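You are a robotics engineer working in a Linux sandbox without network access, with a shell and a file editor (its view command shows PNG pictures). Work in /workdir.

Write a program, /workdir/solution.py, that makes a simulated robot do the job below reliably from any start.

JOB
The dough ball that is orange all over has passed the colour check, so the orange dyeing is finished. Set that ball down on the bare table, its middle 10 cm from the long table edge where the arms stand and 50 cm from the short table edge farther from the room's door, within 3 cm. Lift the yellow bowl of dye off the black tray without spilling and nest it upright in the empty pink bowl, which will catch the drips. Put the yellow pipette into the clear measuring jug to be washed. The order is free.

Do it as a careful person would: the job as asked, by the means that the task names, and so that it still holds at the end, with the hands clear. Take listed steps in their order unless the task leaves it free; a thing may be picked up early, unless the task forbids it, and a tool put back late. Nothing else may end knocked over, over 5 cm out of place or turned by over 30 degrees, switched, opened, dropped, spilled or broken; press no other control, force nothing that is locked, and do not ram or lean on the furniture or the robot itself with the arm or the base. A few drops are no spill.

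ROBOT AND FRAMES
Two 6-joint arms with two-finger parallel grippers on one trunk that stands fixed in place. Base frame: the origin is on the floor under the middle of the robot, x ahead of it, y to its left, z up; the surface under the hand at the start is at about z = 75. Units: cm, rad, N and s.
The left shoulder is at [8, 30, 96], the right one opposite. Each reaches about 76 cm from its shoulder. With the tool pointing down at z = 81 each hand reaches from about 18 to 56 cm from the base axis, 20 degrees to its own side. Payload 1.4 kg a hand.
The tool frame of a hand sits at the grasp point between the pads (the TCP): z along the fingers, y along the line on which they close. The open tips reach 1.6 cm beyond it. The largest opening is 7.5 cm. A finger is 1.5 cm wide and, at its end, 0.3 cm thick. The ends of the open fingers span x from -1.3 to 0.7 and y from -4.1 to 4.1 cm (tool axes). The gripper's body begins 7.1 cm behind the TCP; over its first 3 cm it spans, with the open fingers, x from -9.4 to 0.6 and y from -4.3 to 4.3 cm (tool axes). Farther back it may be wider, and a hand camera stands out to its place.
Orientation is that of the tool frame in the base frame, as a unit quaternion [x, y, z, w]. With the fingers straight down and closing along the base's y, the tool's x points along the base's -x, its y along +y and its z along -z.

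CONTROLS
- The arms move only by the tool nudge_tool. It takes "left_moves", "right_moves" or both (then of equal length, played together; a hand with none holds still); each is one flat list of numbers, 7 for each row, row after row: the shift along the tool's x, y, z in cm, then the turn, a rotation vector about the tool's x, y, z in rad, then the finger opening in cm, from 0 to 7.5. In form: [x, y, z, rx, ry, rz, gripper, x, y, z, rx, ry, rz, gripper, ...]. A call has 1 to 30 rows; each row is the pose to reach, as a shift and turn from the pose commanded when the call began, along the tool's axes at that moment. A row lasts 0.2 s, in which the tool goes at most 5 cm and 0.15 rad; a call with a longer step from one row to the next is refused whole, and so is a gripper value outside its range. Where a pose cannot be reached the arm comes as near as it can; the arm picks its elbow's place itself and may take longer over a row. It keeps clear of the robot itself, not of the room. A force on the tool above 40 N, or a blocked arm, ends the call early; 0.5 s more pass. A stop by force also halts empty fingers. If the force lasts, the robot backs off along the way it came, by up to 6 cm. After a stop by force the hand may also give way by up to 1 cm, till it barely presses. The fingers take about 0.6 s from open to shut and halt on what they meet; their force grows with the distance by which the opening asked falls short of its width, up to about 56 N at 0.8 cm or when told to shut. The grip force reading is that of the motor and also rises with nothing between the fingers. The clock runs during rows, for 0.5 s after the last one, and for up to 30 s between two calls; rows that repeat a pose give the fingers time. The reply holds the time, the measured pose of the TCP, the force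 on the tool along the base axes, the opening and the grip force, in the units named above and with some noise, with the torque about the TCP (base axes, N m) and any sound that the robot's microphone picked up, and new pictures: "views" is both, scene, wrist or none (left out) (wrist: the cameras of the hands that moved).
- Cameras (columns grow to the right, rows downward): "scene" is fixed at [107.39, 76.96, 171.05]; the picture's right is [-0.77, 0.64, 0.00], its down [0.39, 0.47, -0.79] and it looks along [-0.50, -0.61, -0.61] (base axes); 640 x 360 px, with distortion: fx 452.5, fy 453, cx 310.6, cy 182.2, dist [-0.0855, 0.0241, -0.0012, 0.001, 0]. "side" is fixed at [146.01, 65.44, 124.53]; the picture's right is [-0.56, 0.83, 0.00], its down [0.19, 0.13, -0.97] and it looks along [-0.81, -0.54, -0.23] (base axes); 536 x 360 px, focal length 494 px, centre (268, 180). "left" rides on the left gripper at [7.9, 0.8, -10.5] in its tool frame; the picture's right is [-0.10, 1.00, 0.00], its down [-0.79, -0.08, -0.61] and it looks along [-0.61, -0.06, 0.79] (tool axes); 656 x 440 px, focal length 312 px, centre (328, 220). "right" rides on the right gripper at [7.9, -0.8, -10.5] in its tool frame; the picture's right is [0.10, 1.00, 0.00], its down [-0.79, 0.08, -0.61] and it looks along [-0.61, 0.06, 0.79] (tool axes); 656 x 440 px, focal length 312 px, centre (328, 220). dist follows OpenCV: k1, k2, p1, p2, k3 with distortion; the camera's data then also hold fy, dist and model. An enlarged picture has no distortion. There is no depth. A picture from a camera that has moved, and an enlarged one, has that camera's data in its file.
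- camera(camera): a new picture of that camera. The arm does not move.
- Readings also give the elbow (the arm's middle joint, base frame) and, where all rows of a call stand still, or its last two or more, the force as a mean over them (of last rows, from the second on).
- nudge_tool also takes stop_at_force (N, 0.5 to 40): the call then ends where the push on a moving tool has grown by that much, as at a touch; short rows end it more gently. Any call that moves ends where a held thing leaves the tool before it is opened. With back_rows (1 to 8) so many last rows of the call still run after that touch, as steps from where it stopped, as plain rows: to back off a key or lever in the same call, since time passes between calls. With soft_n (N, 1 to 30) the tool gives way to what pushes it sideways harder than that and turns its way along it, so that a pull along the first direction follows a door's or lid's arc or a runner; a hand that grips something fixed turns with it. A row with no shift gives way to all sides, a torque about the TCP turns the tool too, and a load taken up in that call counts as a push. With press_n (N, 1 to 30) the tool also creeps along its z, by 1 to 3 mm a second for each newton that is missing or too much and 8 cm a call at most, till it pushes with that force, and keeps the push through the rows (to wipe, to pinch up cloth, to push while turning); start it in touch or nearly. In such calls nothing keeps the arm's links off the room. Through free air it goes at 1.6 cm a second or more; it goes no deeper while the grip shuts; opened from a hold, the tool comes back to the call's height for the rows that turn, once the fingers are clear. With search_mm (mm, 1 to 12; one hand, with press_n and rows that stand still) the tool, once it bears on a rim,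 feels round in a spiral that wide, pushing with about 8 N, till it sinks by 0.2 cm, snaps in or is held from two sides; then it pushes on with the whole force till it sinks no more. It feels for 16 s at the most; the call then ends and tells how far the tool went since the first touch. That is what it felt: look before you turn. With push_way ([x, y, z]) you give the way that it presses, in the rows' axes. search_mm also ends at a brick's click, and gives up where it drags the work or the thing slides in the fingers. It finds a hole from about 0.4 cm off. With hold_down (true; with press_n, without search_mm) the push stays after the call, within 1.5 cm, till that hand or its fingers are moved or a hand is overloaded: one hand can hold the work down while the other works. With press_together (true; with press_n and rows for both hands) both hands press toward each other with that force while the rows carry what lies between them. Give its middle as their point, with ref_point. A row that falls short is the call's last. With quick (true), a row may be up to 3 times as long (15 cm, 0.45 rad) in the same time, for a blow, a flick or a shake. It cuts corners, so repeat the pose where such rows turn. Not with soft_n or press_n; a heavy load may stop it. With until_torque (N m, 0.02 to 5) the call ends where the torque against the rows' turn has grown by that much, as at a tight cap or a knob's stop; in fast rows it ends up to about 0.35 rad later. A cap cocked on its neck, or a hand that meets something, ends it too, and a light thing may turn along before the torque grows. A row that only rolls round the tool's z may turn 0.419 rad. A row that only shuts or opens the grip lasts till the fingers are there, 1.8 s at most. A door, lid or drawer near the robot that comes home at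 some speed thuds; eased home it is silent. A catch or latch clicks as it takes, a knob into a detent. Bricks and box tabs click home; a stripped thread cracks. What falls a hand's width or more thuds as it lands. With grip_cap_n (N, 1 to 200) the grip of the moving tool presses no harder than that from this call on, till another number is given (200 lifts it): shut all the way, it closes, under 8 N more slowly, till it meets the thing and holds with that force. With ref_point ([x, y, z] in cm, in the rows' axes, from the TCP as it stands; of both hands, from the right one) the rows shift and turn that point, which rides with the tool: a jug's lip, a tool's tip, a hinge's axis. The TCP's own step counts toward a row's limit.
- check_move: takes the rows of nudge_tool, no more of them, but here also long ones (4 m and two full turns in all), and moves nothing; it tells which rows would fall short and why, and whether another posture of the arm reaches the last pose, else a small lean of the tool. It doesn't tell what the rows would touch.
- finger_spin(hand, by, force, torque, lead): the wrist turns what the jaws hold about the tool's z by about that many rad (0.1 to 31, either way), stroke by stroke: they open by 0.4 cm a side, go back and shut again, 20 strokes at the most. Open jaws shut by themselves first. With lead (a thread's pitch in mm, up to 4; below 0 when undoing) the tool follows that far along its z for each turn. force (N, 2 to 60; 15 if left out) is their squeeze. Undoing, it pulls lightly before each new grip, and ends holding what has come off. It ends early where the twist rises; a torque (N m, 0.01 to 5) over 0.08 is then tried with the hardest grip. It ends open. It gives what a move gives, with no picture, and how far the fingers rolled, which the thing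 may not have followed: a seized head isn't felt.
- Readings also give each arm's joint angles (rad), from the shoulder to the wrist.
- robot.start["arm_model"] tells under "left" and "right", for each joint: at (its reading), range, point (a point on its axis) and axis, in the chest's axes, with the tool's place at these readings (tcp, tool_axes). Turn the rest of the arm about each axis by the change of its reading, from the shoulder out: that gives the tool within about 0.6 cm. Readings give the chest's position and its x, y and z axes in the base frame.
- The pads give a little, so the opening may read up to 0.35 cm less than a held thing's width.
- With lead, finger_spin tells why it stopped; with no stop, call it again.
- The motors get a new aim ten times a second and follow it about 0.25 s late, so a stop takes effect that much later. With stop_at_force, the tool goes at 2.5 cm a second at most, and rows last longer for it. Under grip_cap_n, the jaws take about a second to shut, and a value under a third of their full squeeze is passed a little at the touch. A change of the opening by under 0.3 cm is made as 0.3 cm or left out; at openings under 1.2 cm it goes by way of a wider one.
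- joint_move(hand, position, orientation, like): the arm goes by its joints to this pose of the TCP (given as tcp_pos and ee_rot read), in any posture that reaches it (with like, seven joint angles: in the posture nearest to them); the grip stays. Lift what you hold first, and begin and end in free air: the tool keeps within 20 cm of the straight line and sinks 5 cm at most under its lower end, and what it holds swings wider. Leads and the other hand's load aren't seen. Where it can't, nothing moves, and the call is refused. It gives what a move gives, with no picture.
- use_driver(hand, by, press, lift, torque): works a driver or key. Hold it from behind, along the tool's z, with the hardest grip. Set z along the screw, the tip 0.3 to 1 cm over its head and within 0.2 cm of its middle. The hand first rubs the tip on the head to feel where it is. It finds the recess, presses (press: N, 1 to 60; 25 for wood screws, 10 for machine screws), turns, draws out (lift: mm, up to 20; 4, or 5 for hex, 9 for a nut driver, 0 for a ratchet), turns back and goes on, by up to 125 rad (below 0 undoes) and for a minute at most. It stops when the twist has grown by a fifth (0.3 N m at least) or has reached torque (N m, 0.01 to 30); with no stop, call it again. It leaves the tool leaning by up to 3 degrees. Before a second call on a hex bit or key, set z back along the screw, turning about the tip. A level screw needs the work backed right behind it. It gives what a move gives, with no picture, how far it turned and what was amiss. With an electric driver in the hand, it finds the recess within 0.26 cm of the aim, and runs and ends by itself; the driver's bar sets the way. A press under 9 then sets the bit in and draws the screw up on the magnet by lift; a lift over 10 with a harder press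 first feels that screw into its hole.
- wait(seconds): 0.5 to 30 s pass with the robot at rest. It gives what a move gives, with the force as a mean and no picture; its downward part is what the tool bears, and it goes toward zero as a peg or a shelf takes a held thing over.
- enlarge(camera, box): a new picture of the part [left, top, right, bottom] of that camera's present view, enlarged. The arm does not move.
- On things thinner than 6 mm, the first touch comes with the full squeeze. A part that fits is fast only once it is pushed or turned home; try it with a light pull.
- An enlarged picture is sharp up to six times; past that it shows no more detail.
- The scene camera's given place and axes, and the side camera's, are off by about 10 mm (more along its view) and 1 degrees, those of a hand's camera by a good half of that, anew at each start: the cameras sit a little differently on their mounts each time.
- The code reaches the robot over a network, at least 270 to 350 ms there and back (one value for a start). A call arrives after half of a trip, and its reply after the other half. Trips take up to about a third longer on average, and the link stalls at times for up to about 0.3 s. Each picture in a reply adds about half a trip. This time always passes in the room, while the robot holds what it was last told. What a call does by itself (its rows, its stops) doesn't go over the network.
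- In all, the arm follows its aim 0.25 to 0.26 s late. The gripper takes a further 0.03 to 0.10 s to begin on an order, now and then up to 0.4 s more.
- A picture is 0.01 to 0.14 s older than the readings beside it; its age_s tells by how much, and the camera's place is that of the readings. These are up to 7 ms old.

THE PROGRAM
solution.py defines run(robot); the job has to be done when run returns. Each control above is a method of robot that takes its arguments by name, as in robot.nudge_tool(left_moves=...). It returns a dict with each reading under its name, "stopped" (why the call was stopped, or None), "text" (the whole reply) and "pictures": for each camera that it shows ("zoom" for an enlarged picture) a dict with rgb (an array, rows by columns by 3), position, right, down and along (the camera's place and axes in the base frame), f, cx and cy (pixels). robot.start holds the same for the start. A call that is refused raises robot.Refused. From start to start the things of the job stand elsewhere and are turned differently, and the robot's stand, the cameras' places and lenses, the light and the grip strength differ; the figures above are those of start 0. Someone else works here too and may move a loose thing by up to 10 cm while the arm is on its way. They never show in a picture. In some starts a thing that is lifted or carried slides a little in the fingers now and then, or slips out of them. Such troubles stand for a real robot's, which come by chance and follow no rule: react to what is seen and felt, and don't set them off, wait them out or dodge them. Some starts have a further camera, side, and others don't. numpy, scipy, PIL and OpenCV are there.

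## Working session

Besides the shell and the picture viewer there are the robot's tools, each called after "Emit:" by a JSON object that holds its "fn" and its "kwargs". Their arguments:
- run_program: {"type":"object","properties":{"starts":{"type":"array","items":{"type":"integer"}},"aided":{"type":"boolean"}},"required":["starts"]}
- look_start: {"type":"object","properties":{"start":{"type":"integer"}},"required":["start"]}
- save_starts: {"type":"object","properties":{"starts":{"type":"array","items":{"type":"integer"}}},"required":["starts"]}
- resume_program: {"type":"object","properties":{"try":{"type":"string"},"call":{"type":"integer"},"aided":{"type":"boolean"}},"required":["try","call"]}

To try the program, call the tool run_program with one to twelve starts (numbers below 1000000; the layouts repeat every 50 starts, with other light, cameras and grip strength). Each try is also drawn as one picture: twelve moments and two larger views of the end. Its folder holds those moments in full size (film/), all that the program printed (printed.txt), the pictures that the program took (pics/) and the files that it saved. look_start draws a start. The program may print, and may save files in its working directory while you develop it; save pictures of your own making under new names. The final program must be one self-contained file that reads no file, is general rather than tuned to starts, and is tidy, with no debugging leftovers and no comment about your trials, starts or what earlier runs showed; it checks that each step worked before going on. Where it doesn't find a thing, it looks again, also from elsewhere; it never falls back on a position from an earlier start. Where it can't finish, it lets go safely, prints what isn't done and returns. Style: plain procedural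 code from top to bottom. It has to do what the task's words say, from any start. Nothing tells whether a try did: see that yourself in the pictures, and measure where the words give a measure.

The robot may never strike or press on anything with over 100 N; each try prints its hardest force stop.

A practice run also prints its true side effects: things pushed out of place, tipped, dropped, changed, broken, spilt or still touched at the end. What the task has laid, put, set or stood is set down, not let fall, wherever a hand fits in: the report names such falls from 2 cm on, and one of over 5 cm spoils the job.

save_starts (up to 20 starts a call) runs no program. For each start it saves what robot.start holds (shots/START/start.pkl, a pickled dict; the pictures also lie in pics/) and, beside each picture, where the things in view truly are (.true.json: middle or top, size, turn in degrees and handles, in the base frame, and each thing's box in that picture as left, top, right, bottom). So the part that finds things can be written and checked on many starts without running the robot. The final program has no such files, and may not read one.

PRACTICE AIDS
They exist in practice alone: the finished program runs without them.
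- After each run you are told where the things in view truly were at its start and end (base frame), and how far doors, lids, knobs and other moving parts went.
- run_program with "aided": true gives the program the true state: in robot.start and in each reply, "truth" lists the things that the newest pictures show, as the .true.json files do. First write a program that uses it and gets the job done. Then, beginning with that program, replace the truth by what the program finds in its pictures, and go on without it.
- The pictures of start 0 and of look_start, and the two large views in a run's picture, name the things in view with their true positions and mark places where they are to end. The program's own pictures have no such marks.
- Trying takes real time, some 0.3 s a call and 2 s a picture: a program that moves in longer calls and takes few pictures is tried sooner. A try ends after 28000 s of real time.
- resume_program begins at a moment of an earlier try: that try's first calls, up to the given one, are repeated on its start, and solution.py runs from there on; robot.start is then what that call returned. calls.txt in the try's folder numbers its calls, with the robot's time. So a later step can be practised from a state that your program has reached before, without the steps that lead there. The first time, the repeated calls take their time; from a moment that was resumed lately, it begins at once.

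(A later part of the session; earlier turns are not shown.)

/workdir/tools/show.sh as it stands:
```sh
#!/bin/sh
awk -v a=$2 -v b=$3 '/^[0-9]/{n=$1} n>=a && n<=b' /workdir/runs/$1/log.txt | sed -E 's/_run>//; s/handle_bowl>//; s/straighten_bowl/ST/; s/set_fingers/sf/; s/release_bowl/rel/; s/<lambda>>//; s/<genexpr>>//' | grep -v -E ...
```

Emit:
{"fn": "run_program", "kwargs": {"starts": [156,157,168,172,175,180,184,188,163,164,153,171], "aided": true}}

```text
start 156: the program ran to its end; ended at 477 s after 161 calls; force stops 0; side effects: something was spilt; picture: runs/046_start156/film.png
truly, at the start (base frame, cm): all-orange dough ball middle [68.0, 20.0, 77.7], turned 90.0 degrees; craft table middle [107.0, 20.0, 37.5], turned 90.0 degrees; plastic bowl middle [71.0, 9.0, 78.0], turned 90.0 degrees; plastic bowl middle [50.8, 32.9, 77.7], turned 112.0 degrees; yellow pipette middle [50.3, 3.6, 75.5], turned 88.0 degrees; measuring jug middle [70.5, -20.0, 82.2], turned 0.0 degrees; scrap of dried leaf middle [55.8, 18.2, 75.2], turned 90.0 degrees; yellow pipette bulb middle [50.1, 9.0, 75.7], slid to -0.0 (shut 0.0, open 0.6); dark dried chickpea middle [55.1, 7.9, 75.4], turned 90.0 degrees; steel mixing bowl middle [62.0, -54.0, 80.2], turned 90.0 degrees; dark dried chickpea middle [64.4, -4.1, 75.4], turned 90.0 degrees; orange-dotted dough ball middle [75.5, 22.0, 77.4], turned 90.0 degrees; lid middle [52.5, 67.0, 86.1], turned 98.0 degrees; dye bottle middle [52.5, 67.0, 80.8], turned 98.0 degrees; orange-flecked dough ball middle [77.5, 13.2, 77.4], turned 90.0 degrees; split dough ball middle [82.1, 28.1, 77.4], turned 90.0 degrees
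truly, at the end (base frame, cm): all-orange dough ball middle [54.6, -21.9, 77.4], turned 78.0 degrees; craft table middle [107.0, 20.0, 37.5], turned 90.0 degrees; plastic bowl middle [50.7, 30.5, 79.3], turned 106.0 degrees; plastic bowl middle [50.7, 30.5, 77.7], turned 126.0 degrees; yellow pipette middle [72.1, -19.1, 82.6], turned -168.0 degrees; measuring jug middle [70.5, -20.0, 82.2], turned 0.0 degrees; lid middle [52.5, 67.0, 86.1], turned 98.0 degrees; steel mixing bowl middle [62.0, -54.0, 80.2], turned 90.0 degrees; dye bottle middle [52.5, 67.0, 80.8], turned 98.0 degrees; scrap of dried leaf middle [55.8, 18.2, 75.2], turned 90.0 degrees; lid middle [53.7, 73.8, 86.1], turned 80.0 degrees
truly, parts that move: yellow pipette bulb slides from 0 (shut) to 6 (open) mm: -0 at the start, -0 to -0 on the way, -0 at the end; kitchen scale tare button slides from 0 (shut) to 2 (open) mm: -0 at the start, -0 to -0 on the way, -0 at the end
All three steps are done.

start 157: the program ran to its end; ended at 835 s after 290 calls; force stops 1, the hardest at 40 N; side effects: none; picture: runs/046_start157/film.png
truly, at the start (base frame, cm): all-orange dough ball middle [68.0, 20.0, 77.7], turned 90.0 degrees; craft table middle [107.0, 20.0, 37.5], turned 90.0 degrees; plastic bowl middle [71.0, 9.0, 78.0], turned 90.0 degrees; plastic bowl middle [51.1, 36.1, 77.7], turned 87.0 degrees; yellow pipette middle [53.3, -3.6, 75.5], turned -88.0 degrees; measuring jug middle [70.5, -20.0, 82.2], turned 0.0 degrees; scrap of dried leaf middle [55.8, 18.2, 75.2], turned 90.0 degrees; yellow pipette bulb middle [53.8, -9.0, 75.7], slid to -0.0 (shut 0.0, open 0.6); dark dried chickpea middle [56.3, 9.8, 75.3], turned 90.0 degrees; dark dried chickpea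 middle [55.1, 7.9, 75.4], turned 90.0 degrees; steel mixing bowl middle [62.0, -54.0, 80.2], turned 90.0 degrees; orange-dotted dough ball middle [75.5, 22.0, 77.4], turned 90.0 degrees; lid middle [52.5, 67.0, 86.1], turned 98.0 degrees; dye bottle middle [52.5, 67.0, 80.8], turned 98.0 degrees; orange-flecked dough ball middle [77.5, 13.2, 77.4], turned 90.0 degrees; split dough ball middle [82.1, 28.1, 77.4], turned 90.0 degrees
truly, at the end (base frame, cm): all-orange dough ball middle [55.3, -21.9, 77.4], turned 88.0 degrees; craft table middle [107.0, 20.0, 37.5], turned 90.0 degrees; plastic bowl middle [50.8, 36.3, 79.8], turned 87.0 degrees; plastic bowl middle [50.8, 36.3, 77.7], turned 87.0 degrees; yellow pipette middle [60.8, -4.1, 75.4], turned -102.0 degrees; measuring jug middle [70.5, -20.0, 82.2], turned 0.0 degrees; lid middle [52.5, 67.0, 86.1], turned 98.0 degrees; steel mixing bowl middle [62.0, -54.0, 80.2], turned 90.0 degrees; dye bottle middle [52.5, 67.0, 80.8], turned 98.0 degrees; scrap of dried leaf middle [55.8, 18.2, 75.2], turned 90.0 degrees; lid middle [53.7, 73.8, 86.1], turned 80.0 degrees
truly, parts that move: yellow pipette bulb slides from 0 (shut) to 6 (open) mm: -0 at the start, -0 to 1.6 on the way, -0 at the end; kitchen scale tare button slides from 0 (shut) to 2 (open) mm: -0 at the start, -0 to -0 on the way, -0 at the end
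A move was cut short: stopped in row 26 (right hand): the force on the tool passed its limit at 40 N (the readings are from after the stop); the commanded pose is now the measured one
Not done: the pipette is not in the jug.

start 168: the program ran to its end; ended at 483 s after 156 calls; force stops 0; side effects: none; picture: runs/046_start168/film.png
truly, at the start (base frame, cm): all-orange dough ball middle [68.0, 20.0, 77.7], turned 90.0 degrees; craft table middle [107.0, 20.0, 37.5], turned 90.0 degrees; plastic bowl middle [71.0, 9.0, 78.0], turned 90.0 degrees; plastic bowl middle [51.8, 26.4, 77.7], turned 83.0 degrees; yellow pipette middle [50.5, 10.7, 75.5], turned -77.0 degrees; measuring jug middle [70.5, -20.0, 82.2], turned 0.0 degrees; scrap of dried leaf middle [55.8, 18.2, 75.2], turned 90.0 degrees; dark dried chickpea middle [56.3, 9.8, 75.3], turned 90.0 degrees; dark dried chickpea middle [55.1, 7.9, 75.4], turned 90.0 degrees; yellow pipette bulb middle [52.1, 5.5, 75.7], slid to -0.0 (shut 0.0, open 0.6); steel mixing bowl middle [62.0, -54.0, 80.2], turned 90.0 degrees; dark dried chickpea middle [64.4, -4.1, 75.4], turned 90.0 degrees; orange-dotted dough ball middle [75.5, 22.0, 77.4], turned 90.0 degrees; lid middle [52.5, 67.0, 86.1], turned 98.0 degrees; dye bottle middle [52.5, 67.0, 80.8], turned 98.0 degrees; orange-flecked dough ball middle [77.5, 13.2, 77.4], turned 90.0 degrees
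truly, at the end (base frame, cm): all-orange dough ball middle [55.7, -21.9, 77.4], turned 59.0 degrees; craft table middle [107.0, 20.0, 37.5], turned 90.0 degrees; plastic bowl middle [52.1, 26.4, 79.3], turned 83.0 degrees; plastic bowl middle [52.1, 26.4, 77.7], turned 83.0 degrees; yellow pipette middle [72.3, -19.0, 82.6], turned -171.0 degrees; measuring jug middle [70.5, -20.0, 82.2], turned 0.0 degrees; lid middle [52.5, 67.0, 86.1], turned 98.0 degrees; steel mixing bowl middle [62.0, -54.0, 80.2], turned 90.0 degrees; dye bottle middle [52.5, 67.0, 80.8], turned 98.0 degrees; scrap of dried leaf middle [55.8, 18.2, 75.2], turned 90.0 degrees; lid middle [53.7, 73.8, 86.1], turned 80.0 degrees
truly, parts that move: yellow pipette bulb slides from 0 (shut) to 6 (open) mm: -0 at the start, -0 to -0 on the way, -0 at the end; kitchen scale tare button slides from 0 (shut) to 2 (open) mm: -0 at the start, -0 to -0 on the way, -0 at the end; red-stained pipette bulb slides from 0 (shut) to 6 (open) mm: -0 at the start, -0 to -0 on the way, -0 at the end
All three steps are done.

start 172: the program ran to its end; ended at 403 s after 133 calls; force stops 0; side effects: none; picture: runs/046_start172/film.png
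truly, at the start (base frame, cm): all-orange dough ball middle [68.0, 20.0, 77.7], turned 90.0 degrees; craft table middle [107.0, 20.0, 37.5], turned 90.0 degrees; plastic bowl middle [71.0, 9.0, 78.0], turned 90.0 degrees; plastic bowl middle [49.9, 29.7, 77.7], turned 1.0 degrees; yellow pipette middle [48.1, -7.5, 75.5], turned 105.0 degrees; measuring jug middle [70.5, -20.0, 82.2], turned 0.0 degrees; scrap of dried leaf middle [55.8, 18.2, 75.2], turned 90.0 degrees; dark dried chickpea middle [55.1, 7.9, 75.4], turned 90.0 degrees; yellow pipette bulb middle [46.4, -2.4, 75.7], slid to -0.0 (shut 0.0, open 0.6); steel mixing bowl middle [62.0, -54.0, 80.2], turned 90.0 degrees; orange-dotted dough ball middle [75.5, 22.0, 77.4], turned 90.0 degrees; dark dried chickpea middle [64.4, -4.1, 75.4], turned 90.0 degrees; lid middle [52.5, 67.0, 86.1], turned 98.0 degrees; dye bottle middle [52.5, 67.0, 80.8], turned 98.0 degrees; orange-flecked dough ball middle [77.5, 13.2, 77.4], turned 90.0 degrees; split dough ball middle [82.1, 28.1, 77.4], turned 90.0 degrees
truly, at the end (base frame, cm): all-orange dough ball middle [55.7, -22.0, 77.4], turned 75.0 degrees; craft table middle [107.0, 20.0, 37.5], turned 90.0 degrees; plastic bowl middle [49.4, 29.3, 79.3], turned 84.0 degrees; plastic bowl middle [49.4, 29.3, 77.7], turned 4.0 degrees; yellow pipette middle [71.7, -19.2, 82.4], turned -171.0 degrees; measuring jug middle [70.5, -20.0, 82.2], turned 0.0 degrees; lid middle [52.5, 67.0, 86.1], turned 98.0 degrees; steel mixing bowl middle [62.0, -54.0, 80.2], turned 90.0 degrees; dye bottle middle [52.5, 67.0, 80.8], turned 98.0 degrees; scrap of dried leaf middle [55.8, 18.2, 75.2], turned 90.0 degrees; lid middle [53.7, 73.8, 86.1], turned 80.0 degrees
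truly, parts that move: yellow pipette bulb slides from 0 (shut) to 6 (open) mm: -0 at the start, -0 to -0 on the way, -0 at the end; kitchen scale tare button slides from 0 (shut) to 2 (open) mm: -0 at the start, -0 to -0 on the way, -0 at the end
All three steps are done.

start 175: the program ran to its end; ended at 468 s after 158 calls; force stops 0; side effects: none; picture: runs/046_start175/film.png
truly, at the start (base frame, cm): all-orange dough ball middle [68.0, 25.0, 77.7], turned 90.0 degrees; craft table middle [107.0, 25.0, 37.5], turned 90.0 degrees; plastic bowl middle [71.0, 14.0, 78.0], turned 90.0 degrees; plastic bowl middle [50.3, 34.5, 77.7], turned 113.0 degrees; yellow pipette middle [48.9, 3.2, 75.5], turned 134.0 degrees; measuring jug middle [70.5, -15.0, 82.2], turned 0.0 degrees; scrap of dried leaf middle [55.8, 23.2, 75.2], turned 90.0 degrees; yellow pipette bulb middle [44.9, 6.8, 75.7], slid to -0.0 (shut 0.0, open 0.6); steel mixing bowl middle [62.0, -49.0, 80.2], turned 90.0 degrees; orange-dotted dough ball middle [75.5, 27.0, 77.4], turned 90.0 degrees; dark dried chickpea middle [64.4, 0.9, 75.4], turned 90.0 degrees; orange-flecked dough ball middle [77.5, 18.2, 77.4], turned 90.0 degrees; split dough ball middle [82.1, 33.1, 77.4], turned 90.0 degrees; lid middle [52.5, 72.0, 86.1], turned 98.0 degrees; kitchen scale middle [82.0, -29.5, 75.9], turned 94.0 degrees; dye bottle middle [52.5, 72.0, 80.8], turned 98.0 degrees
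truly, at the end (base frame, cm): all-orange dough ball middle [55.4, -16.3, 77.4], turned 45.0 degrees; craft table middle [107.0, 25.0, 37.5], turned 90.0 degrees; plastic bowl middle [49.8, 34.9, 79.3], turned 89.0 degrees; plastic bowl middle [49.8, 34.9, 77.7], turned 109.0 degrees; yellow pipette middle [72.2, -14.0, 82.6], turned -168.0 degrees; measuring jug middle [70.5, -15.0, 82.2], turned 0.0 degrees; steel mixing bowl middle [62.0, -49.0, 80.2], turned 90.0 degrees; scrap of dried leaf middle [55.8, 23.2, 75.2], turned 90.0 degrees; lid middle [52.5, 72.0, 86.1], turned 98.0 degrees; dark dried chickpea middle [55.1, 12.9, 75.4], turned 90.0 degrees; dye bottle middle [52.5, 72.0, 80.8], turned 98.0 degrees
truly, parts that move: yellow pipette bulb slides from 0 (shut) to 6 (open) mm: -0 at the start, -0 to -0 on the way, -0 at the end; kitchen scale tare button slides from 0 (shut) to 2 (open) mm: -0 at the start, -0 to -0 on the way, -0 at the end
All three steps are done.

start 180: the program ran to its end; ended at 486 s after 162 calls; force stops 0; side effects: none; picture: runs/046_start180/film.png
truly, at the start (base frame, cm): all-orange dough ball middle [68.0, 25.0, 77.7], turned 90.0 degrees; craft table middle [107.0, 25.0, 37.5], turned 90.0 degrees; plastic bowl middle [71.0, 14.0, 78.0], turned 90.0 degrees; plastic bowl middle [51.3, 43.0, 77.7], turned 170.0 degrees; yellow pipette middle [48.5, 13.6, 75.5], turned -121.0 degrees; measuring jug middle [70.5, -15.0, 82.2], turned 0.0 degrees; scrap of dried leaf middle [55.8, 23.2, 75.2], turned 90.0 degrees; yellow pipette bulb middle [46.0, 8.8, 75.7], slid to -0.0 (shut 0.0, open 0.6); steel mixing bowl middle [62.0, -49.0, 80.2], turned 90.0 degrees; orange-dotted dough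 ball middle [75.5, 27.0, 77.4], turned 90.0 degrees; dark dried chickpea middle [64.4, 0.9, 75.4], turned 90.0 degrees; orange-flecked dough ball middle [77.5, 18.2, 77.4], turned 90.0 degrees; split dough ball middle [82.1, 33.1, 77.4], turned 90.0 degrees; kitchen scale middle [82.0, -29.5, 75.9], turned 94.0 degrees; blue-patched dough ball middle [82.2, 19.9, 77.5], turned 90.0 degrees
truly, at the end (base frame, cm): all-orange dough ball middle [56.0, -17.0, 77.4], turned 59.0 degrees; craft table middle [107.0, 25.0, 37.5], turned 90.0 degrees; plastic bowl middle [50.5, 43.2, 79.3], turned 88.0 degrees; plastic bowl middle [50.5, 43.2, 77.7], turned 168.0 degrees; yellow pipette middle [72.2, -13.6, 82.6], turned -161.0 degrees; measuring jug middle [70.5, -15.0, 82.2], turned 0.0 degrees; steel mixing bowl middle [62.0, -49.0, 80.2], turned 90.0 degrees; scrap of dried leaf middle [55.8, 23.2, 75.2], turned 90.0 degrees; lid middle [52.5, 72.0, 86.1], turned 98.0 degrees; dark dried chickpea middle [56.3, 14.8, 75.3], turned 90.0 degrees; dark dried chickpea middle [55.1, 12.9, 75.4], turned 90.0 degrees; dye bottle middle [52.5, 72.0, 80.8], turned 98.0 degrees
truly, parts that move: yellow pipette bulb slides from 0 (shut) to 6 (open) mm: -0 at the start, -0 to -0 on the way, -0 at the end; kitchen scale tare button slides from 0 (shut) to 2 (open) mm: -0 at the start, -0 to -0 on the way, -0 at the end
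All three steps are done.

start 184: the program ran to its end; ended at 463 s after 159 calls; force stops 0; side effects: none; picture: runs/046_start184/film.png
truly, at the start (base frame, cm): all-orange dough ball middle [68.0, 25.0, 77.7], turned 90.0 degrees; craft table middle [107.0, 25.0, 37.5], turned 90.0 degrees; plastic bowl middle [71.0, 14.0, 78.0], turned 90.0 degrees; plastic bowl middle [50.5, 35.3, 77.7], turned 62.0 degrees; yellow pipette middle [51.6, 7.4, 75.5], turned -108.0 degrees; measuring jug middle [70.5, -15.0, 82.2], turned 0.0 degrees; scrap of dried leaf middle [55.8, 23.2, 75.2], turned 90.0 degrees; steel mixing bowl middle [62.0, -49.0, 80.2], turned 90.0 degrees; yellow pipette bulb middle [50.3, 2.1, 75.7], slid to -0.0 (shut 0.0, open 0.6); orange-dotted dough ball middle [75.5, 27.0, 77.4], turned 90.0 degrees; orange-flecked dough ball middle [77.5, 18.2, 77.4], turned 90.0 degrees; split dough ball middle [82.1, 33.1, 77.4], turned 90.0 degrees; lid middle [52.5, 72.0, 86.1], turned 98.0 degrees; kitchen scale middle [82.0, -29.5, 75.9], turned 94.0 degrees; dye bottle middle [52.5, 72.0, 80.8], turned 98.0 degrees; blue-patched dough ball middle [82.2, 19.9, 77.5], turned 90.0 degrees
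truly, at the end (base frame, cm): all-orange dough ball middle [55.0, -16.8, 77.4], turned 74.0 degrees; craft table middle [107.0, 25.0, 37.5], turned 90.0 degrees; plastic bowl middle [50.4, 35.5, 79.6], turned 86.0 degrees; plastic bowl middle [50.4, 35.5, 77.7], turned 60.0 degrees; yellow pipette middle [72.7, -13.9, 82.7], turned -165.0 degrees; measuring jug middle [70.5, -15.0, 82.2], turned 0.0 degrees; steel mixing bowl middle [62.0, -49.0, 80.2], turned 90.0 degrees; scrap of dried leaf middle [55.8, 23.2, 75.2], turned 90.0 degrees; lid middle [52.5, 72.0, 86.1], turned 98.0 degrees; dark dried chickpea middle [55.1, 12.9, 75.4], turned 90.0 degrees; dye bottle middle [52.5, 72.0, 80.8], turned 98.0 degrees
truly, parts that move: yellow pipette bulb slides from 0 (shut) to 6 (open) mm: -0 at the start, -0 to -0 on the way, -0 at the end; kitchen scale tare button slides from 0 (shut) to 2 (open) mm: -0 at the start, -0 to -0 on the way, -0 at the end; red-stained pipette bulb slides from 0 (shut) to 6 (open) mm: -0 at the start, -0 to -0 on the way, -0 at the end
All three steps are done.

start 188: the program ran to its end; ended at 498 s after 168 calls; force stops 0; side effects: none; picture: runs/046_start188/film.png
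truly, at the start (base frame, cm): all-orange dough ball middle [63.0, 20.0, 77.7], turned 90.0 degrees; craft table middle [102.0, 20.0, 37.5], turned 90.0 degrees; plastic bowl middle [66.0, 9.0, 78.0], turned 90.0 degrees; plastic bowl middle [45.7, 30.6, 77.7], turned -79.0 degrees; yellow pipette middle [45.8, -9.6, 75.5], turned -12.0 degrees; measuring jug middle [65.5, -20.0, 82.2], turned 0.0 degrees; scrap of dried leaf middle [50.8, 18.2, 75.2], turned 90.0 degrees; yellow pipette bulb middle [51.2, -10.4, 75.7], slid to -0.0 (shut 0.0, open 0.6); dark dried chickpea middle [51.3, 9.8, 75.3], turned 90.0 degrees; dark dried chickpea middle [50.1, 7.9, 75.4], turned 90.0 degrees; steel mixing bowl middle [57.0, -54.0, 80.2], turned 90.0 degrees; orange-dotted dough ball middle [70.5, 22.0, 77.4], turned 90.0 degrees; dark dried chickpea middle [59.4, -4.1, 75.4], turned 90.0 degrees; lid middle [47.5, 67.0, 86.1], turned 98.0 degrees; orange-flecked dough ball middle [72.5, 13.2, 77.4], turned 90.0 degrees; dye bottle middle [47.5, 67.0, 80.8], turned 98.0 degrees
truly, at the end (base frame, cm): all-orange dough ball middle [50.6, -22.3, 77.4], turned 60.0 degrees; craft table middle [102.0, 20.0, 37.5], turned 90.0 degrees; plastic bowl middle [45.2, 30.7, 79.3], turned 88.0 degrees; plastic bowl middle [45.2, 30.7, 77.7], turned -72.0 degrees; yellow pipette middle [66.0, -19.3, 82.2], turned -171.0 degrees; measuring jug middle [65.5, -20.0, 82.2], turned 0.0 degrees; lid middle [47.5, 67.0, 86.1], turned 98.0 degrees; steel mixing bowl middle [57.0, -54.0, 80.2], turned 90.0 degrees; scrap of dried leaf middle [50.8, 18.2, 75.2], turned 90.0 degrees; dye bottle middle [47.5, 67.0, 80.8], turned 98.0 degrees; lid middle [48.7, 73.8, 86.1], turned 80.0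 degrees; dark dried chickpea middle [50.1, 7.9, 75.4], turned 90.0 degrees; dye bottle middle [48.7, 73.8, 80.8], turned 80.0 degrees
truly, parts that move: yellow pipette bulb slides from 0 (shut) to 6 (open) mm: -0 at the start, -0 to -0 on the way, -0 at the end; kitchen scale tare button slides from 0 (shut) to 2 (open) mm: -0 at the start, -0 to -0 on the way, -0 at the end
All three steps are done.

start 163: the program ran to its end; ended at 455 s after 154 calls; force stops 0; side effects: none; picture: runs/046_start163/film.png
truly, at the start (base frame, cm): all-orange dough ball middle [63.0, 20.0, 77.7], turned 90.0 degrees; craft table middle [102.0, 20.0, 37.5], turned 90.0 degrees; plastic bowl middle [66.0, 9.0, 78.0], turned 90.0 degrees; plastic bowl middle [45.5, 27.2, 77.7], turned -106.0 degrees; yellow pipette middle [44.0, 9.9, 75.5], turned -46.0 degrees; measuring jug middle [65.5, -20.0, 82.2], turned 0.0 degrees; scrap of dried leaf middle [50.8, 18.2, 75.2], turned 90.0 degrees; dark dried chickpea middle [51.3, 9.8, 75.3], turned 90.0 degrees; dark dried chickpea middle [50.1, 7.9, 75.4], turned 90.0 degrees; yellow pipette bulb middle [48.0, 6.3, 75.7], slid to -0.0 (shut 0.0, open 0.6); steel mixing bowl middle [57.0, -54.0, 80.2], turned 90.0 degrees; orange-dotted dough ball middle [70.5, 22.0, 77.4], turned 90.0 degrees; dark dried chickpea middle [59.4, -4.1, 75.4], turned 90.0 degrees; lid middle [47.5, 67.0, 86.1], turned 98.0 degrees; dye bottle middle [47.5, 67.0, 80.8], turned 98.0 degrees; orange-flecked dough ball middle [72.5, 13.2, 77.4], turned 90.0 degrees
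truly, at the end (base frame, cm): all-orange dough ball middle [50.6, -21.0, 77.4], turned 45.0 degrees; craft table middle [102.0, 20.0, 37.5], turned 90.0 degrees; plastic bowl middle [45.5, 27.5, 79.3], turned 95.0 degrees; plastic bowl middle [45.5, 27.5, 77.7], turned -105.0 degrees; yellow pipette middle [65.7, -19.7, 82.0], turned -171.0 degrees; measuring jug middle [65.5, -20.0, 82.2], turned 0.0 degrees; lid middle [47.5, 67.0, 86.1], turned 98.0 degrees; steel mixing bowl middle [57.0, -54.0, 80.2], turned 90.0 degrees; scrap of dried leaf middle [50.8, 18.2, 75.2], turned 90.0 degrees; dye bottle middle [47.5, 67.0, 80.8], turned 98.0 degrees; lid middle [48.7, 73.8, 86.1], turned 80.0 degrees; dark dried chickpea middle [50.1, 7.9, 75.4], turned 90.0 degrees; dye bottle middle [48.7, 73.8, 80.8], turned 80.0 degrees
truly, parts that move: yellow pipette bulb slides from 0 (shut) to 6 (open) mm: -0 at the start, -0 to -0 on the way, -0 at the end; red-stained pipette bulb slides from 0 (shut) to 6 (open) mm: -0 at the start, -0 to -0 on the way, -0 at the end; kitchen scale tare button slides from 0 (shut) to 2 (open) mm: -0 at the start, -0 to -0 on the way, -0 at the end
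All three steps are done.

start 164: the program ran to its end; ended at 414 s after 136 calls; force stops 0; side effects: none; picture: runs/046_start164/film.png
truly, at the start (base frame, cm): all-orange dough ball middle [58.0, 20.0, 77.7], turned 90.0 degrees; craft table middle [97.0, 20.0, 37.5], turned 90.0 degrees; plastic bowl middle [61.0, 9.0, 78.0], turned 90.0 degrees; plastic bowl middle [39.9, 38.9, 77.7], turned -88.0 degrees; yellow pipette middle [40.6, -7.0, 75.5], turned -121.0 degrees; measuring jug middle [60.5, -20.0, 82.2], turned 0.0 degrees; scrap of dried leaf middle [45.8, 18.2, 75.2], turned 90.0 degrees; yellow pipette bulb middle [38.2, -11.8, 75.7], slid to -0.0 (shut 0.0, open 0.6); dark dried chickpea middle [46.3, 9.8, 75.3], turned 90.0 degrees; dark dried chickpea middle [45.1, 7.9, 75.4], turned 90.0 degrees; steel mixing bowl middle [52.0, -54.0, 80.2], turned 90.0 degrees; orange-dotted dough ball middle [65.5, 22.0, 77.4], turned 90.0 degrees; dark dried chickpea middle [54.4, -4.1, 75.4], turned 90.0 degrees; split dough ball middle [72.1, 28.1, 77.4], turned 90.0 degrees; orange-flecked dough ball middle [67.5, 13.2, 77.4], turned 90.0 degrees; kitchen scale middle [72.0, -34.5, 75.9], turned 94.0 degrees
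truly, at the end (base frame, cm): all-orange dough ball middle [46.0, -22.1, 77.4], turned 65.0 degrees; craft table middle [97.0, 20.0, 37.5], turned 90.0 degrees; plastic bowl middle [40.1, 38.6, 79.3], turned 90.0 degrees; plastic bowl middle [40.1, 38.6, 77.7], turned -90.0 degrees; yellow pipette middle [61.2, -19.7, 82.2], turned -172.0 degrees; measuring jug middle [60.5, -20.0, 82.2], turned 0.0 degrees; steel mixing bowl middle [52.0, -54.0, 80.2], turned 90.0 degrees; lid middle [42.5, 67.0, 86.1], turned 98.0 degrees; scrap of dried leaf middle [45.8, 18.2, 75.2], turned 90.0 degrees; dye bottle middle [42.5, 67.0, 80.8], turned 98.0 degrees; lid middle [43.7, 73.8, 86.1], turned 80.0 degrees; dark dried chickpea middle [46.3, 9.8, 75.3], turned 90.0 degrees; dark dried chickpea middle [45.1, 7.9, 75.4], turned 90.0 degrees; dye bottle middle [43.7, 73.8, 80.8], turned 80.0 degrees; orange-dotted dough ball middle [65.5, 22.0, 77.4], turned 90.0 degrees
truly, parts that move: yellow pipette bulb slides from 0 (shut) to 6 (open) mm: -0 at the start, -0 to -0 on the way, -0 at the end; kitchen scale tare button slides from 0 (shut) to 2 (open) mm: -0 at the start, -0 to -0 on the way, -0 at the end
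All three steps are done.

start 153: the program ran to its end; ended at 427 s after 136 calls; force stops 0; side effects: none; picture: runs/046_start153/film.png
truly, at the start (base frame, cm): all-orange dough ball middle [63.0, 20.0, 77.7], turned 90.0 degrees; craft table middle [102.0, 20.0, 37.5], turned 90.0 degrees; plastic bowl middle [66.0, 9.0, 78.0], turned 90.0 degrees; plastic bowl middle [46.1, 34.8, 77.7], turned 89.0 degrees; yellow pipette middle [42.1, -6.1, 75.5], turned 84.0 degrees; measuring jug middle [65.5, -20.0, 82.2], turned 0.0 degrees; scrap of dried leaf middle [50.8, 18.2, 75.2], turned 90.0 degrees; dark dried chickpea middle [51.3, 9.8, 75.3], turned 90.0 degrees; dark dried chickpea middle [50.1, 7.9, 75.4], turned 90.0 degrees; steel mixing bowl middle [57.0, -54.0, 80.2], turned 90.0 degrees; orange-dotted dough ball middle [70.5, 22.0, 77.4], turned 90.0 degrees; dark dried chickpea middle [59.4, -4.1, 75.4], turned 90.0 degrees; orange-flecked dough ball middle [72.5, 13.2, 77.4], turned 90.0 degrees; split dough ball middle [77.1, 28.1, 77.4], turned 90.0 degrees; kitchen scale middle [77.0, -34.5, 75.9], turned 94.0 degrees; blue-patched dough ball middle [77.2, 14.9, 77.5], turned 90.0 degrees
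truly, at the end (base frame, cm): all-orange dough ball middle [50.4, -22.2, 77.4], turned 60.0 degrees; craft table middle [102.0, 20.0, 37.5], turned 90.0 degrees; plastic bowl middle [45.7, 34.9, 79.3], turned 89.0 degrees; plastic bowl middle [45.7, 34.9, 77.7], turned 89.0 degrees; yellow pipette middle [65.7, -19.6, 82.0], turned -171.0 degrees; measuring jug middle [65.5, -20.0, 82.2], turned 0.0 degrees; lid middle [47.5, 67.0, 86.1], turned 98.0 degrees; steel mixing bowl middle [57.0, -54.0, 80.2], turned 90.0 degrees; scrap of dried leaf middle [50.8, 18.2, 75.2], turned 90.0 degrees; dye bottle middle [47.5, 67.0, 80.8], turned 98.0 degrees; dye bottle middle [48.7, 73.8, 80.8], turned 80.0 degrees; dark dried chickpea middle [50.1, 7.9, 75.4], turned 90.0 degrees
truly, parts that move: yellow pipette bulb slides from 0 (shut) to 6 (open) mm: -0 at the start, -0 to -0 on the way, -0 at the end; kitchen scale tare button slides from 0 (shut) to 2 (open) mm: -0 at the start, -0 to -0 on the way, -0 at the end
All three steps are done.

start 171: the program ran to its end; ended at 417 s after 136 calls; force stops 0; side effects: none; picture: runs/046_start171/film.png
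truly, at the start (base frame, cm): all-orange dough ball middle [63.0, 25.0, 77.7], turned 90.0 degrees; craft table middle [102.0, 25.0, 37.5], turned 90.0 degrees; plastic bowl middle [66.0, 14.0, 78.0], turned 90.0 degrees; plastic bowl middle [46.0, 41.0, 77.7], turned 107.0 degrees; yellow pipette middle [45.9, 1.5, 75.5], turned 178.0 degrees; measuring jug middle [65.5, -15.0, 82.2], turned 0.0 degrees; scrap of dried leaf middle [50.8, 23.2, 75.2], turned 90.0 degrees; dark dried chickpea middle [51.3, 14.8, 75.3], turned 90.0 degrees; dark dried chickpea middle [50.1, 12.9, 75.4], turned 90.0 degrees; steel mixing bowl middle [57.0, -49.0, 80.2], turned 90.0 degrees; orange-dotted dough ball middle [70.5, 27.0, 77.4], turned 90.0 degrees; orange-flecked dough ball middle [72.5, 18.2, 77.4], turned 90.0 degrees; dark dried chickpea middle [59.4, 0.9, 75.4], turned 90.0 degrees; kitchen scale middle [77.0, -29.5, 75.9], turned 94.0 degrees; split dough ball middle [77.1, 33.1, 77.4], turned 90.0 degrees; blue-patched dough ball middle [77.2, 19.9, 77.5], turned 90.0 degrees
truly, at the end (base frame, cm): all-orange dough ball middle [50.5, -16.8, 77.4], turned 60.0 degrees; craft table middle [102.0, 25.0, 37.5], turned 90.0 degrees; plastic bowl middle [45.3, 40.7, 79.3], turned 89.0 degrees; plastic bowl middle [45.3, 40.7, 77.7], turned 109.0 degrees; yellow pipette middle [66.1, -13.7, 82.3], turned -162.0 degrees; measuring jug middle [65.5, -15.0, 82.2], turned 0.0 degrees; steel mixing bowl middle [57.0, -49.0, 80.2], turned 90.0 degrees; scrap of dried leaf middle [50.8, 23.2, 75.2], turned 90.0 degrees; lid middle [47.5, 72.0, 86.1], turned 98.0 degrees; dark dried chickpea middle [50.1, 12.9, 75.4], turned 90.0 degrees; dye bottle middle [47.5, 72.0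, 80.8], turned 98.0 degrees
truly, parts that move: yellow pipette bulb slides from 0 (shut) to 6 (open) mm: -0 at the start, -0 to -0 on the way, -0 at the end; kitchen scale tare button slides from 0 (shut) to 2 (open) mm: -0 at the start, -0 to -0 on the way, -0 at the end
All three steps are done.
```

```bash
cd /workdir; python3 tools/summ.py 046 | cut -c1-330 | head -3; python3 tools/inlog.py let_bowl_in 046 | cut -c1-220;  python3 tools/inlog.py straighten_bowl 046 | cut -c1-220; W=170 tools/show.sh 046_start157 25 75 | sed 's/handle_pipette>//'
```

```text
046_start153 target[ 0.2 -0. ] wash:r ball:l-0.01 bowl:l1.61 | err jug0.4 yel0.3 pin0.2 bal0.4 pip0.4 | settle 0.28 tilt 16.0 pink moved [-0.4  0. ] yz 79.3
046_start156 target[ 0.1 -0.1] wash:- rela:l5.28 wash:r ball:l-0.41 ball:r1.67 bowl:l0.97 | err jug0.9 yel0.4 pin0.4 bal0.5 pip0.7 | settle 0.88 tilt 14.0 pink moved [-0.1 -2.4] yz 79.3
046_start157 target[0.3 0.1] wash:- rela:r4.93 STOP(pipette>set_down>travel) wash:- rela:r4.84 MISSED wash:- rela:r4.77 MISSED wash:- rela:r4.54 MISSED wash:- rela:r4.7 MISSED wash:- rela:r4.29 MISSED ball:l-0.71 ball:r1.6 bowl:l1.27 wash:- rela:r3.54 MISSED wash:- rela:r3.54 MISSED wash:- rela:r3.4 MISSED wash:- rela:r3.0 MISSE
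046_153 #98 Y82.6 t1 |mv Y81.3 t15 Y80.6 t16 P(0.4) |f0.55/8 |open |back
046_156 #142 Y82.2 t0 |mv Y81.1 t14 Y80.8 t14 |f0.63/6 |open Y80.7 t14 P(0.9) |back Y79.3 t0 P(3.3 y+12)
046_157 #185 Y82.4 t1 |mv Y80.9 t13 Y80.4 t13 P(0.3) |f0.59/7 |open Y79.8 t5 P(0.4) |back
046_163 #117 Y82.2 t1 |mv Y80.8 t13 Y80.5 t14 |f0.46/8 |open |back
046_164 #118 Y82.4 t1 |mv Y80.6 t11 Y80.3 t11 |f0.46/8 |open Y79.3 t0 P(0.4) |back
046_168 #137 Y82.7 t1 |mv Y81.2 t14 Y80.7 t15 P(0.3) |f0.51/8 |open Y79.3 t0 |back
046_171 #118 Y82.5 t1 |mv Y81.1 t13 Y80.5 t14 P(0.5) |f0.45/8 |open Y79.3 t0 P(0.4) |back
046_172 #114 Y82.5 t2 |mv Y81.4 t13 Y80.6 t15 P(0.6) |f0.57/8 |open Y79.3 t0 |back
046_175 #121 Y82.5 t1 |mv Y81.1 t14 Y80.6 t14 P(0.3) |f0.56/8 |open |back
046_180 #126 Y82.7 t1 |mv Y81.3 t13 Y80.5 t14 P(0.5) |f0.56/6 |open |back
046_184 #122 Y82.5 t0 |mv Y80.5 t12 Y80.5 t13 |f0.55/9 |open |back
046_188 #132 Y82.7 t1 |mv Y81.2 t13 Y80.5 t13 P(0.4 y+4) |f0.51/7 |open |back
046_153 #109 Y80.6 t16 |f0.94/0 |f0.51/7 |mv Y80.2 t10 P(0.3) Y79.6 t3 |open Y79.3 t0 |back
046_163 #128 Y80.5 t14 |f0.92/0 |f0.48/7 P(0.3) |mv Y79.8 t5 Y79.5 t2 P(0.4) |open |back
046_175 #132 Y80.6 t14 |f0.48/7 Y80.5 t14 P(0.3) |mv Y79.9 t6 P(0.3 y-4) Y79.6 t3 |open Y79.3 t0 |back
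046_180 #136 Y80.5 t14 |f0.36/8 |mv Y79.9 t6 P(0.4) Y79.6 t3 |open Y79.3 t0 |back
046_184 #132 Y80.5 t13 |f0.42/8 |mv Y80.0 t5 |open Y79.6 t0 |back
046_188 #142 Y80.5 t13 |f0.78/0 |f0.4/7 |mv Y79.9 t6 Y79.5 t2 P(0.4) |open |back
25 85.3 r look_for>face>travel 20 [40.9 -9.6 96.3] D43.4 t16 r4 F [-4 -4 -1] gap 7.49 0.1  
26 None camera right look_for>see
   SEEN pipette middle=[53.59 -3.14 75.5 ] heading=-88.7 score=0.94
   PLAN_WASHING None
   PLAN_RELAYING arm=right tcp=[53.61 -4.01 76.75] score=4.93 place=[ 53.34 -16.21  75.5 ] turn=-171.3
27 93.4 r take_pipette>close_in>travel 27 [53.3 -5.6 86.3] D49.0 t27 r-61 F [-7 -2  0] gap 7.49 0.1  
28 None camera right take_pipette>close_in>see
   SEEN pipette middle=[53.55 -3.02 75.5 ] heading=-88.52 score=0.89
29 97.3 r take_pipette>close_in>travel 10 [53.1 -4.2 81.4] D48.2 t28 r-60 F [0 0 1] gap 3.04 0.0  
30 None camera right take_pipette>close_in>see
   SEEN pipette middle=[53.54 -3.03 75.5 ] heading=-88.43 score=0.99
31 101.0 r take_pipette>settle>settle>move 8 [52.9 -3.4 78.4] D48.2 t27 r-59 F [-5 -3  1] gap 3.04 0.1  
32 102.9 r take_pipette>settle>settle 5 [53.  -3.3 78.3] D48.1 t27 r-59 F [ 1  0 -1] gap 3.04 0.1  
         settled [-0.02 -0.06 -0.29] 0.3 at [53.55 -3.96 77.66]
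33 105.7 r take_pipette>move 9 [53.2 -3.2 77.5] D47.9 t28 r-60 F [-1 -1  4] gap 3.04 0.2  
         miss [0.2 0.1 0.7] 0.8 sag [0.2 0.1 0.2]
34 107.0 r take_pipette>relax 2 [53.3 -3.2 77.7] D48.0 t28 r-60 F [5 2 1] gap 3.04 0.0  
35 111.0 r take_pipette>grip>shut_on>sf 8 [53.2 -3.2 77.6] D47.9 t28 r-59 F [-2 -1  0] gap 0.62 27.6  
36 113.7 r take_pipette>rise>move 9 [53.1 -3.3 81.2] D48.6 t28 r-60 F [ 1  0 -2] gap 0.62 28.0  
      TRUE yellow pipette [53.2 -3.6 79. ] -88.0 2
         miss [-0.1 -0.1 -0.3] 0.6 sag [0.1 0.  0.2]
37 119.8 r set_down>travel 30 [53.1 -6.2 81.4] D51.2 t15 r-15 F [ 3  2 -2] gap 0.62 28.0 stopped in row 26 (right hand): the force on the tool passed its l
      TRUE yellow pipette [50.8 -7.8 77.7] -133.0 19
38 126.7 r free_hands>set_down>travel 30 [53.8 -3.1 81.9] D48.2 t29 r-59 F [ 3  1 -1] gap 0.62 27.5  ['stops so far: 1, the hardest at 40 N']
      TRUE yellow pipette [54.  -3.4 79.7] -88.0 4
39 127.7 r free_hands>set_down>travel 1 [53.8 -3.1 81.9] D48.2 t29 r-59 F [ 3  2 -1] gap 0.62 27.8  ['stops so far: 1, the hardest at 40 N']
         miss [0.6 0.1 1.3] 2.1 sag [-0.3 -0.  -0.6]
40 130.4 r free_hands>set_down>settle>settle>move 9 [53.5 -3.  79.6] D48.1 t28 r-59 F [-2  0  2] gap 0.62 28.2  ['stops so far: 1, the hardest at 40 N']
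      TRUE yellow pipette [53.7 -3.4 77.5] -88.0 3
         miss [0.3 0.1 0.7] 0.9 sag [-0.5 -0.1 -1. ]
41 132.0 r free_hands>set_down>settle>settle 4 [53.3 -3.1 78.8] D48.0 t28 r-59 F [1 1 2] gap 0.62 27.8  ['stops so far: 1, the hardest at 40 N']
      TRUE yellow pipette [53.5 -3.5 76.8] -88.0 3
         settled [0.12 0.02 0.02] 0.4 at [53.81 -3.75 78.11]
42 134.9 r free_hands>set_down>move 10 [53.4 -3.  77.8] D48.1 t28 r-60 F [-1 -1  2] gap 0.62 27.4  ['stops so far: 1, the hardest at 40 N']
      TRUE yellow pipette [53.6 -3.4 75.8] -88.0 2
         miss [0.2 0.1 0.6] 0.3 sag [-0.5 -0.1 -1. ]
43 136.3 r free_hands>set_down>relax 3 [53.6 -3.1 78.1] D48.0 t28 r-59 F [-6 -3 -1] gap 0.62 27.3  ['stops so far: 1, the hardest at 40 N']
44 138.4 r free_hands>set_down>back_off>sf 5 [53.7 -3.1 78.2] D48.1 t28 r-59 F [ 4  1 -2] gap 2.42 0.0  ['stops so far: 1, the hardest at 40 N']
      TRUE yellow pipette [53.7 -3.4 75.5] -88.0 2
45 141.4 r free_hands>set_down>back_off>move 11 [54.3 -3.8 82.3] D48.5 t29 r-60 F [ 3  3 -1] gap 2.42 0.1  ['stops so far: 1, the hardest at 40 N']
         miss [0.6 0.1 1.1] 1.3 sag [-0.4 -0.1 -0.7]
46 144.3 r free_hands>set_down>back_off>rise>move 10 [54.4 -3.9 88.2] D49.6 t30 r-60 F [-3  0 -2] gap 2.42 0.1  ['stops so far: 1, the hardest at 40 N']
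         miss [ 0.1 -0.   0.9] 1.1 sag [-0.4 -0.  -1.2]
   PIPETTE_DONE False
47 150.6 r look_for>face>travel 27 [41.1 -8.9 95.9] D43.7 t16 r5 F [3 1 1] gap 7.49 0.0  ['stops so far: 1, the hardest at 40 N']
         miss [-0.3 -0.1 -0.5] 0.2 sag [-0.2  0.1 -0.9]
48 None camera right look_for>see
   SEEN pipette middle=[54.2  -3.01 75.5 ] heading=-88.63 score=0.95
   PLAN_WASHING None
   PLAN_RELAYING arm=right tcp=[54.12 -3.71 76.78] score=4.84 place=[ 53.34 -14.21  75.5 ] turn=28.63
49 158.4 r take_pipette>close_in>travel 22 [53.7 -4.3 86.9] D49.9 t20 r-58 F [-7 -3  0] gap 7.49 0.1  ['stops so far: 1, the hardest at 40 N']
         miss [0.4 0.1 0.6] 0.4 sag [-0.5 -0.  -1.3]
50 None camera right take_pipette>close_in>see
   SEEN pipette middle=[54.05 -2.48 75.5 ] heading=-88.33 score=0.91
51 163.5 r take_pipette>close_in>travel 10 [53.5 -3.  81.2] D49.0 t20 r-57 F [11  6  0] gap 3.0 0.1  ['stops so far: 1, the hardest at 40 N']
         miss [ 0.2  0.  -0.4] 0.5 sag [-0.6 -0.1 -1.1]
52 None camera right take_pipette>close_in>see
   SEEN pipette middle=[54.2  -2.71 75.5 ] heading=-88.36 score=0.99
53 167.2 r take_pipette>settle>settle>move 7 [53.7 -2.6 79. ] D48.9 t19 r-57 F [-1 -2  2] gap 3.0 0.2  ['stops so far: 1, the hardest at 40 N']
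         miss [0.1 0.  0.3] 0.4 sag [-0.7 -0.1 -1.3]
54 168.6 r take_pipette>settle>settle 3 [53.6 -2.6 78.3] D48.9 t19 r-57 F [2 1 2] gap 3.0 0.0  ['stops so far: 1, the hardest at 40 N']
55 170.7 r take_pipette>settle>settle 5 [53.4 -2.7 78.3] D48.8 t19 r-58 F [11  6 -2] gap 3.0 0.1  ['stops so far: 1, the hardest at 40 N']
56 172.1 r take_pipette>settle>settle 3 [53.4 -2.7 78.7] D48.8 t19 r-57 F [-1 -1 -1] gap 3.0 0.1  ['stops so far: 1, the hardest at 40 N']
         settled [-0.21 -0.01  0.08] 0.4 at [53.92 -3.42 78.06]
57 175.2 r take_pipette>move 11 [53.6 -2.5 77.6] D48.9 t19 r-57 F [-7 -4  4] gap 3.0 0.8  ['stops so far: 1, the hardest at 40 N']
         miss [0.  0.1 0.8] 0.2 sag [-0.7 -0.1 -1.3]
58 176.6 r take_pipette>relax 3 [53.9 -2.6 78.2] D48.9 t20 r-57 F [ 1  2 -1] gap 3.0 0.0  ['stops so far: 1, the hardest at 40 N']
59 180.4 r take_pipette>grip>shut_on>sf 8 [54.2 -2.4 78.6] D48.9 t20 r-57 F [6 3 0] gap 0.0 0.0  ['stops so far: 1, the hardest at 40 N']
      TRUE yellow pipette [54.6 -3.3 75.6] -87.0 45
60 182.5 r take_pipette>grip>back_off>sf 5 [54.1 -2.4 78.5] D48.9 t20 r-57 F [ 6  3 -2] gap 2.42 0.0  ['stops so far: 1, the hardest at 40 N']
      TRUE yellow pipette [55.1 -3.3 75.7] -86.0 90
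61 185.6 r take_pipette>grip>back_off>move 11 [54.7 -2.8 82.7] D49.2 t22 r-58 F [ 5  4 -1] gap 2.42 0.1  ['stops so far: 1, the hardest at 40 N']
         miss [0.6 0.2 1.3] 1.6 sag [-0.4 -0.1 -0.8]
62 188.4 r take_pipette>grip>back_off>rise>move 10 [54.8 -2.8 88.7] D50.5 t23 r-58 F [-8 -4 -1] gap 2.42 0.0  ['stops so far: 1, the hardest at 40 N']
         miss [0.1 0.1 0.9] 1.2 sag [-0.4 -0.1 -1.3]
   PIPETTE_DONE False
63 193.9 r look_for>face>travel 23 [41.  -8.9 96. ] D43.8 t16 r5 F [5 2 1] gap 7.49 0.0  ['stops so far: 1, the hardest at 40 N']
         miss [-0.5 -0.2 -0.4] 0.5 sag [-0.1  0.  -1.1]
64 None camera right look_for>see
   SEEN pipette middle=[55.42 -2.92 75.5 ] heading=-86.73 score=0.93
   PLAN_WASHING None
   PLAN_RELAYING arm=right tcp=[55.31 -2.85 76.85] score=4.77 place=[ 51.33 -18.21  75.5 ] turn=-173.27
65 202.9 r take_pipette>close_in>travel 30 [54.8 -4.  87.6] D47.9 t19 r105 F [-8 -3  0] gap 7.49 0.1  ['stops so far: 1, the hardest at 40 N']
66 205.2 r take_pipette>close_in>travel 7 [55.6 -3.8 87.3] D48.1 t20 r111 F [-4 -1  0] gap 7.49 0.1  ['stops so far: 1, the hardest at 40 N']
         miss [0.6 0.1 0.6] 1.1 sag [-0.5 -0.1 -1.4]
67 None camera right take_pipette>close_in>see
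   SEEN pipette middle=[55.34 -2.96 75.5 ] heading=-86.37 score=0.94
68 209.8 r take_pipette>close_in>travel 10 [55.2 -3.  81.7] D47.3 t19 r112 F [-9 -4  1] gap 3.59 0.0  ['stops so far: 1, the hardest at 40 N']
69 None camera right take_pipette>close_in>see
   SEEN pipette middle=[55.3  -2.79 75.5 ] heading=-86.24 score=0.97
70 213.6 r take_pipette>settle>settle>move 8 [55.3 -2.4 79.2] D47.3 t19 r112 F [-3 -2  1] gap 3.0 0.0  ['stops so far: 1, the hardest at 40 N']
         settled [ 0.14 -0.07  0.18] 0.3 at [55.33 -2.8  78.23]
71 216.6 r take_pipette>move 11 [55.3 -2.2 77.8] D47.2 t19 r112 F [-3 -1  5] gap 3.0 0.4  ['stops so far: 1, the hardest at 40 N']
         miss [0.2 0.  0.6] 0.2 sag [-0.6 -0.  -1.4]
72 218.0 r take_pipette>relax 3 [55.8 -2.2 78.5] D47.3 t20 r112 F [-2  0  0] gap 3.0 0.0  ['stops so far: 1, the hardest at 40 N']
73 222.1 r take_pipette>grip>shut_on>sf 8 [55.9 -2.2 78.8] D47.4 t20 r112 F [ 3  1 -2] gap 0.0 0.0  ['stops so far: 1, the hardest at 40 N']
      TRUE yellow pipette [55.9 -3.2 75.7] -91.0 97
74 224.2 r take_pipette>grip>back_off>sf 5 [55.8 -2.2 78.8] D47.4 t20 r112 F [ 2  1 -1] gap 2.42 0.0  ['stops so far: 1, the hardest at 40 N']
75 227.3 r take_pipette>grip>back_off>move 11 [56.3 -2.7 82.9] D47.6 t21 r111 F [ 0  0 -3] gap 2.42 0.0  ['stops so far: 1, the hardest at 40 N']
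         miss [0.5 0.  1.1] 1.3 sag [-0.3 -0.  -0.7]
```

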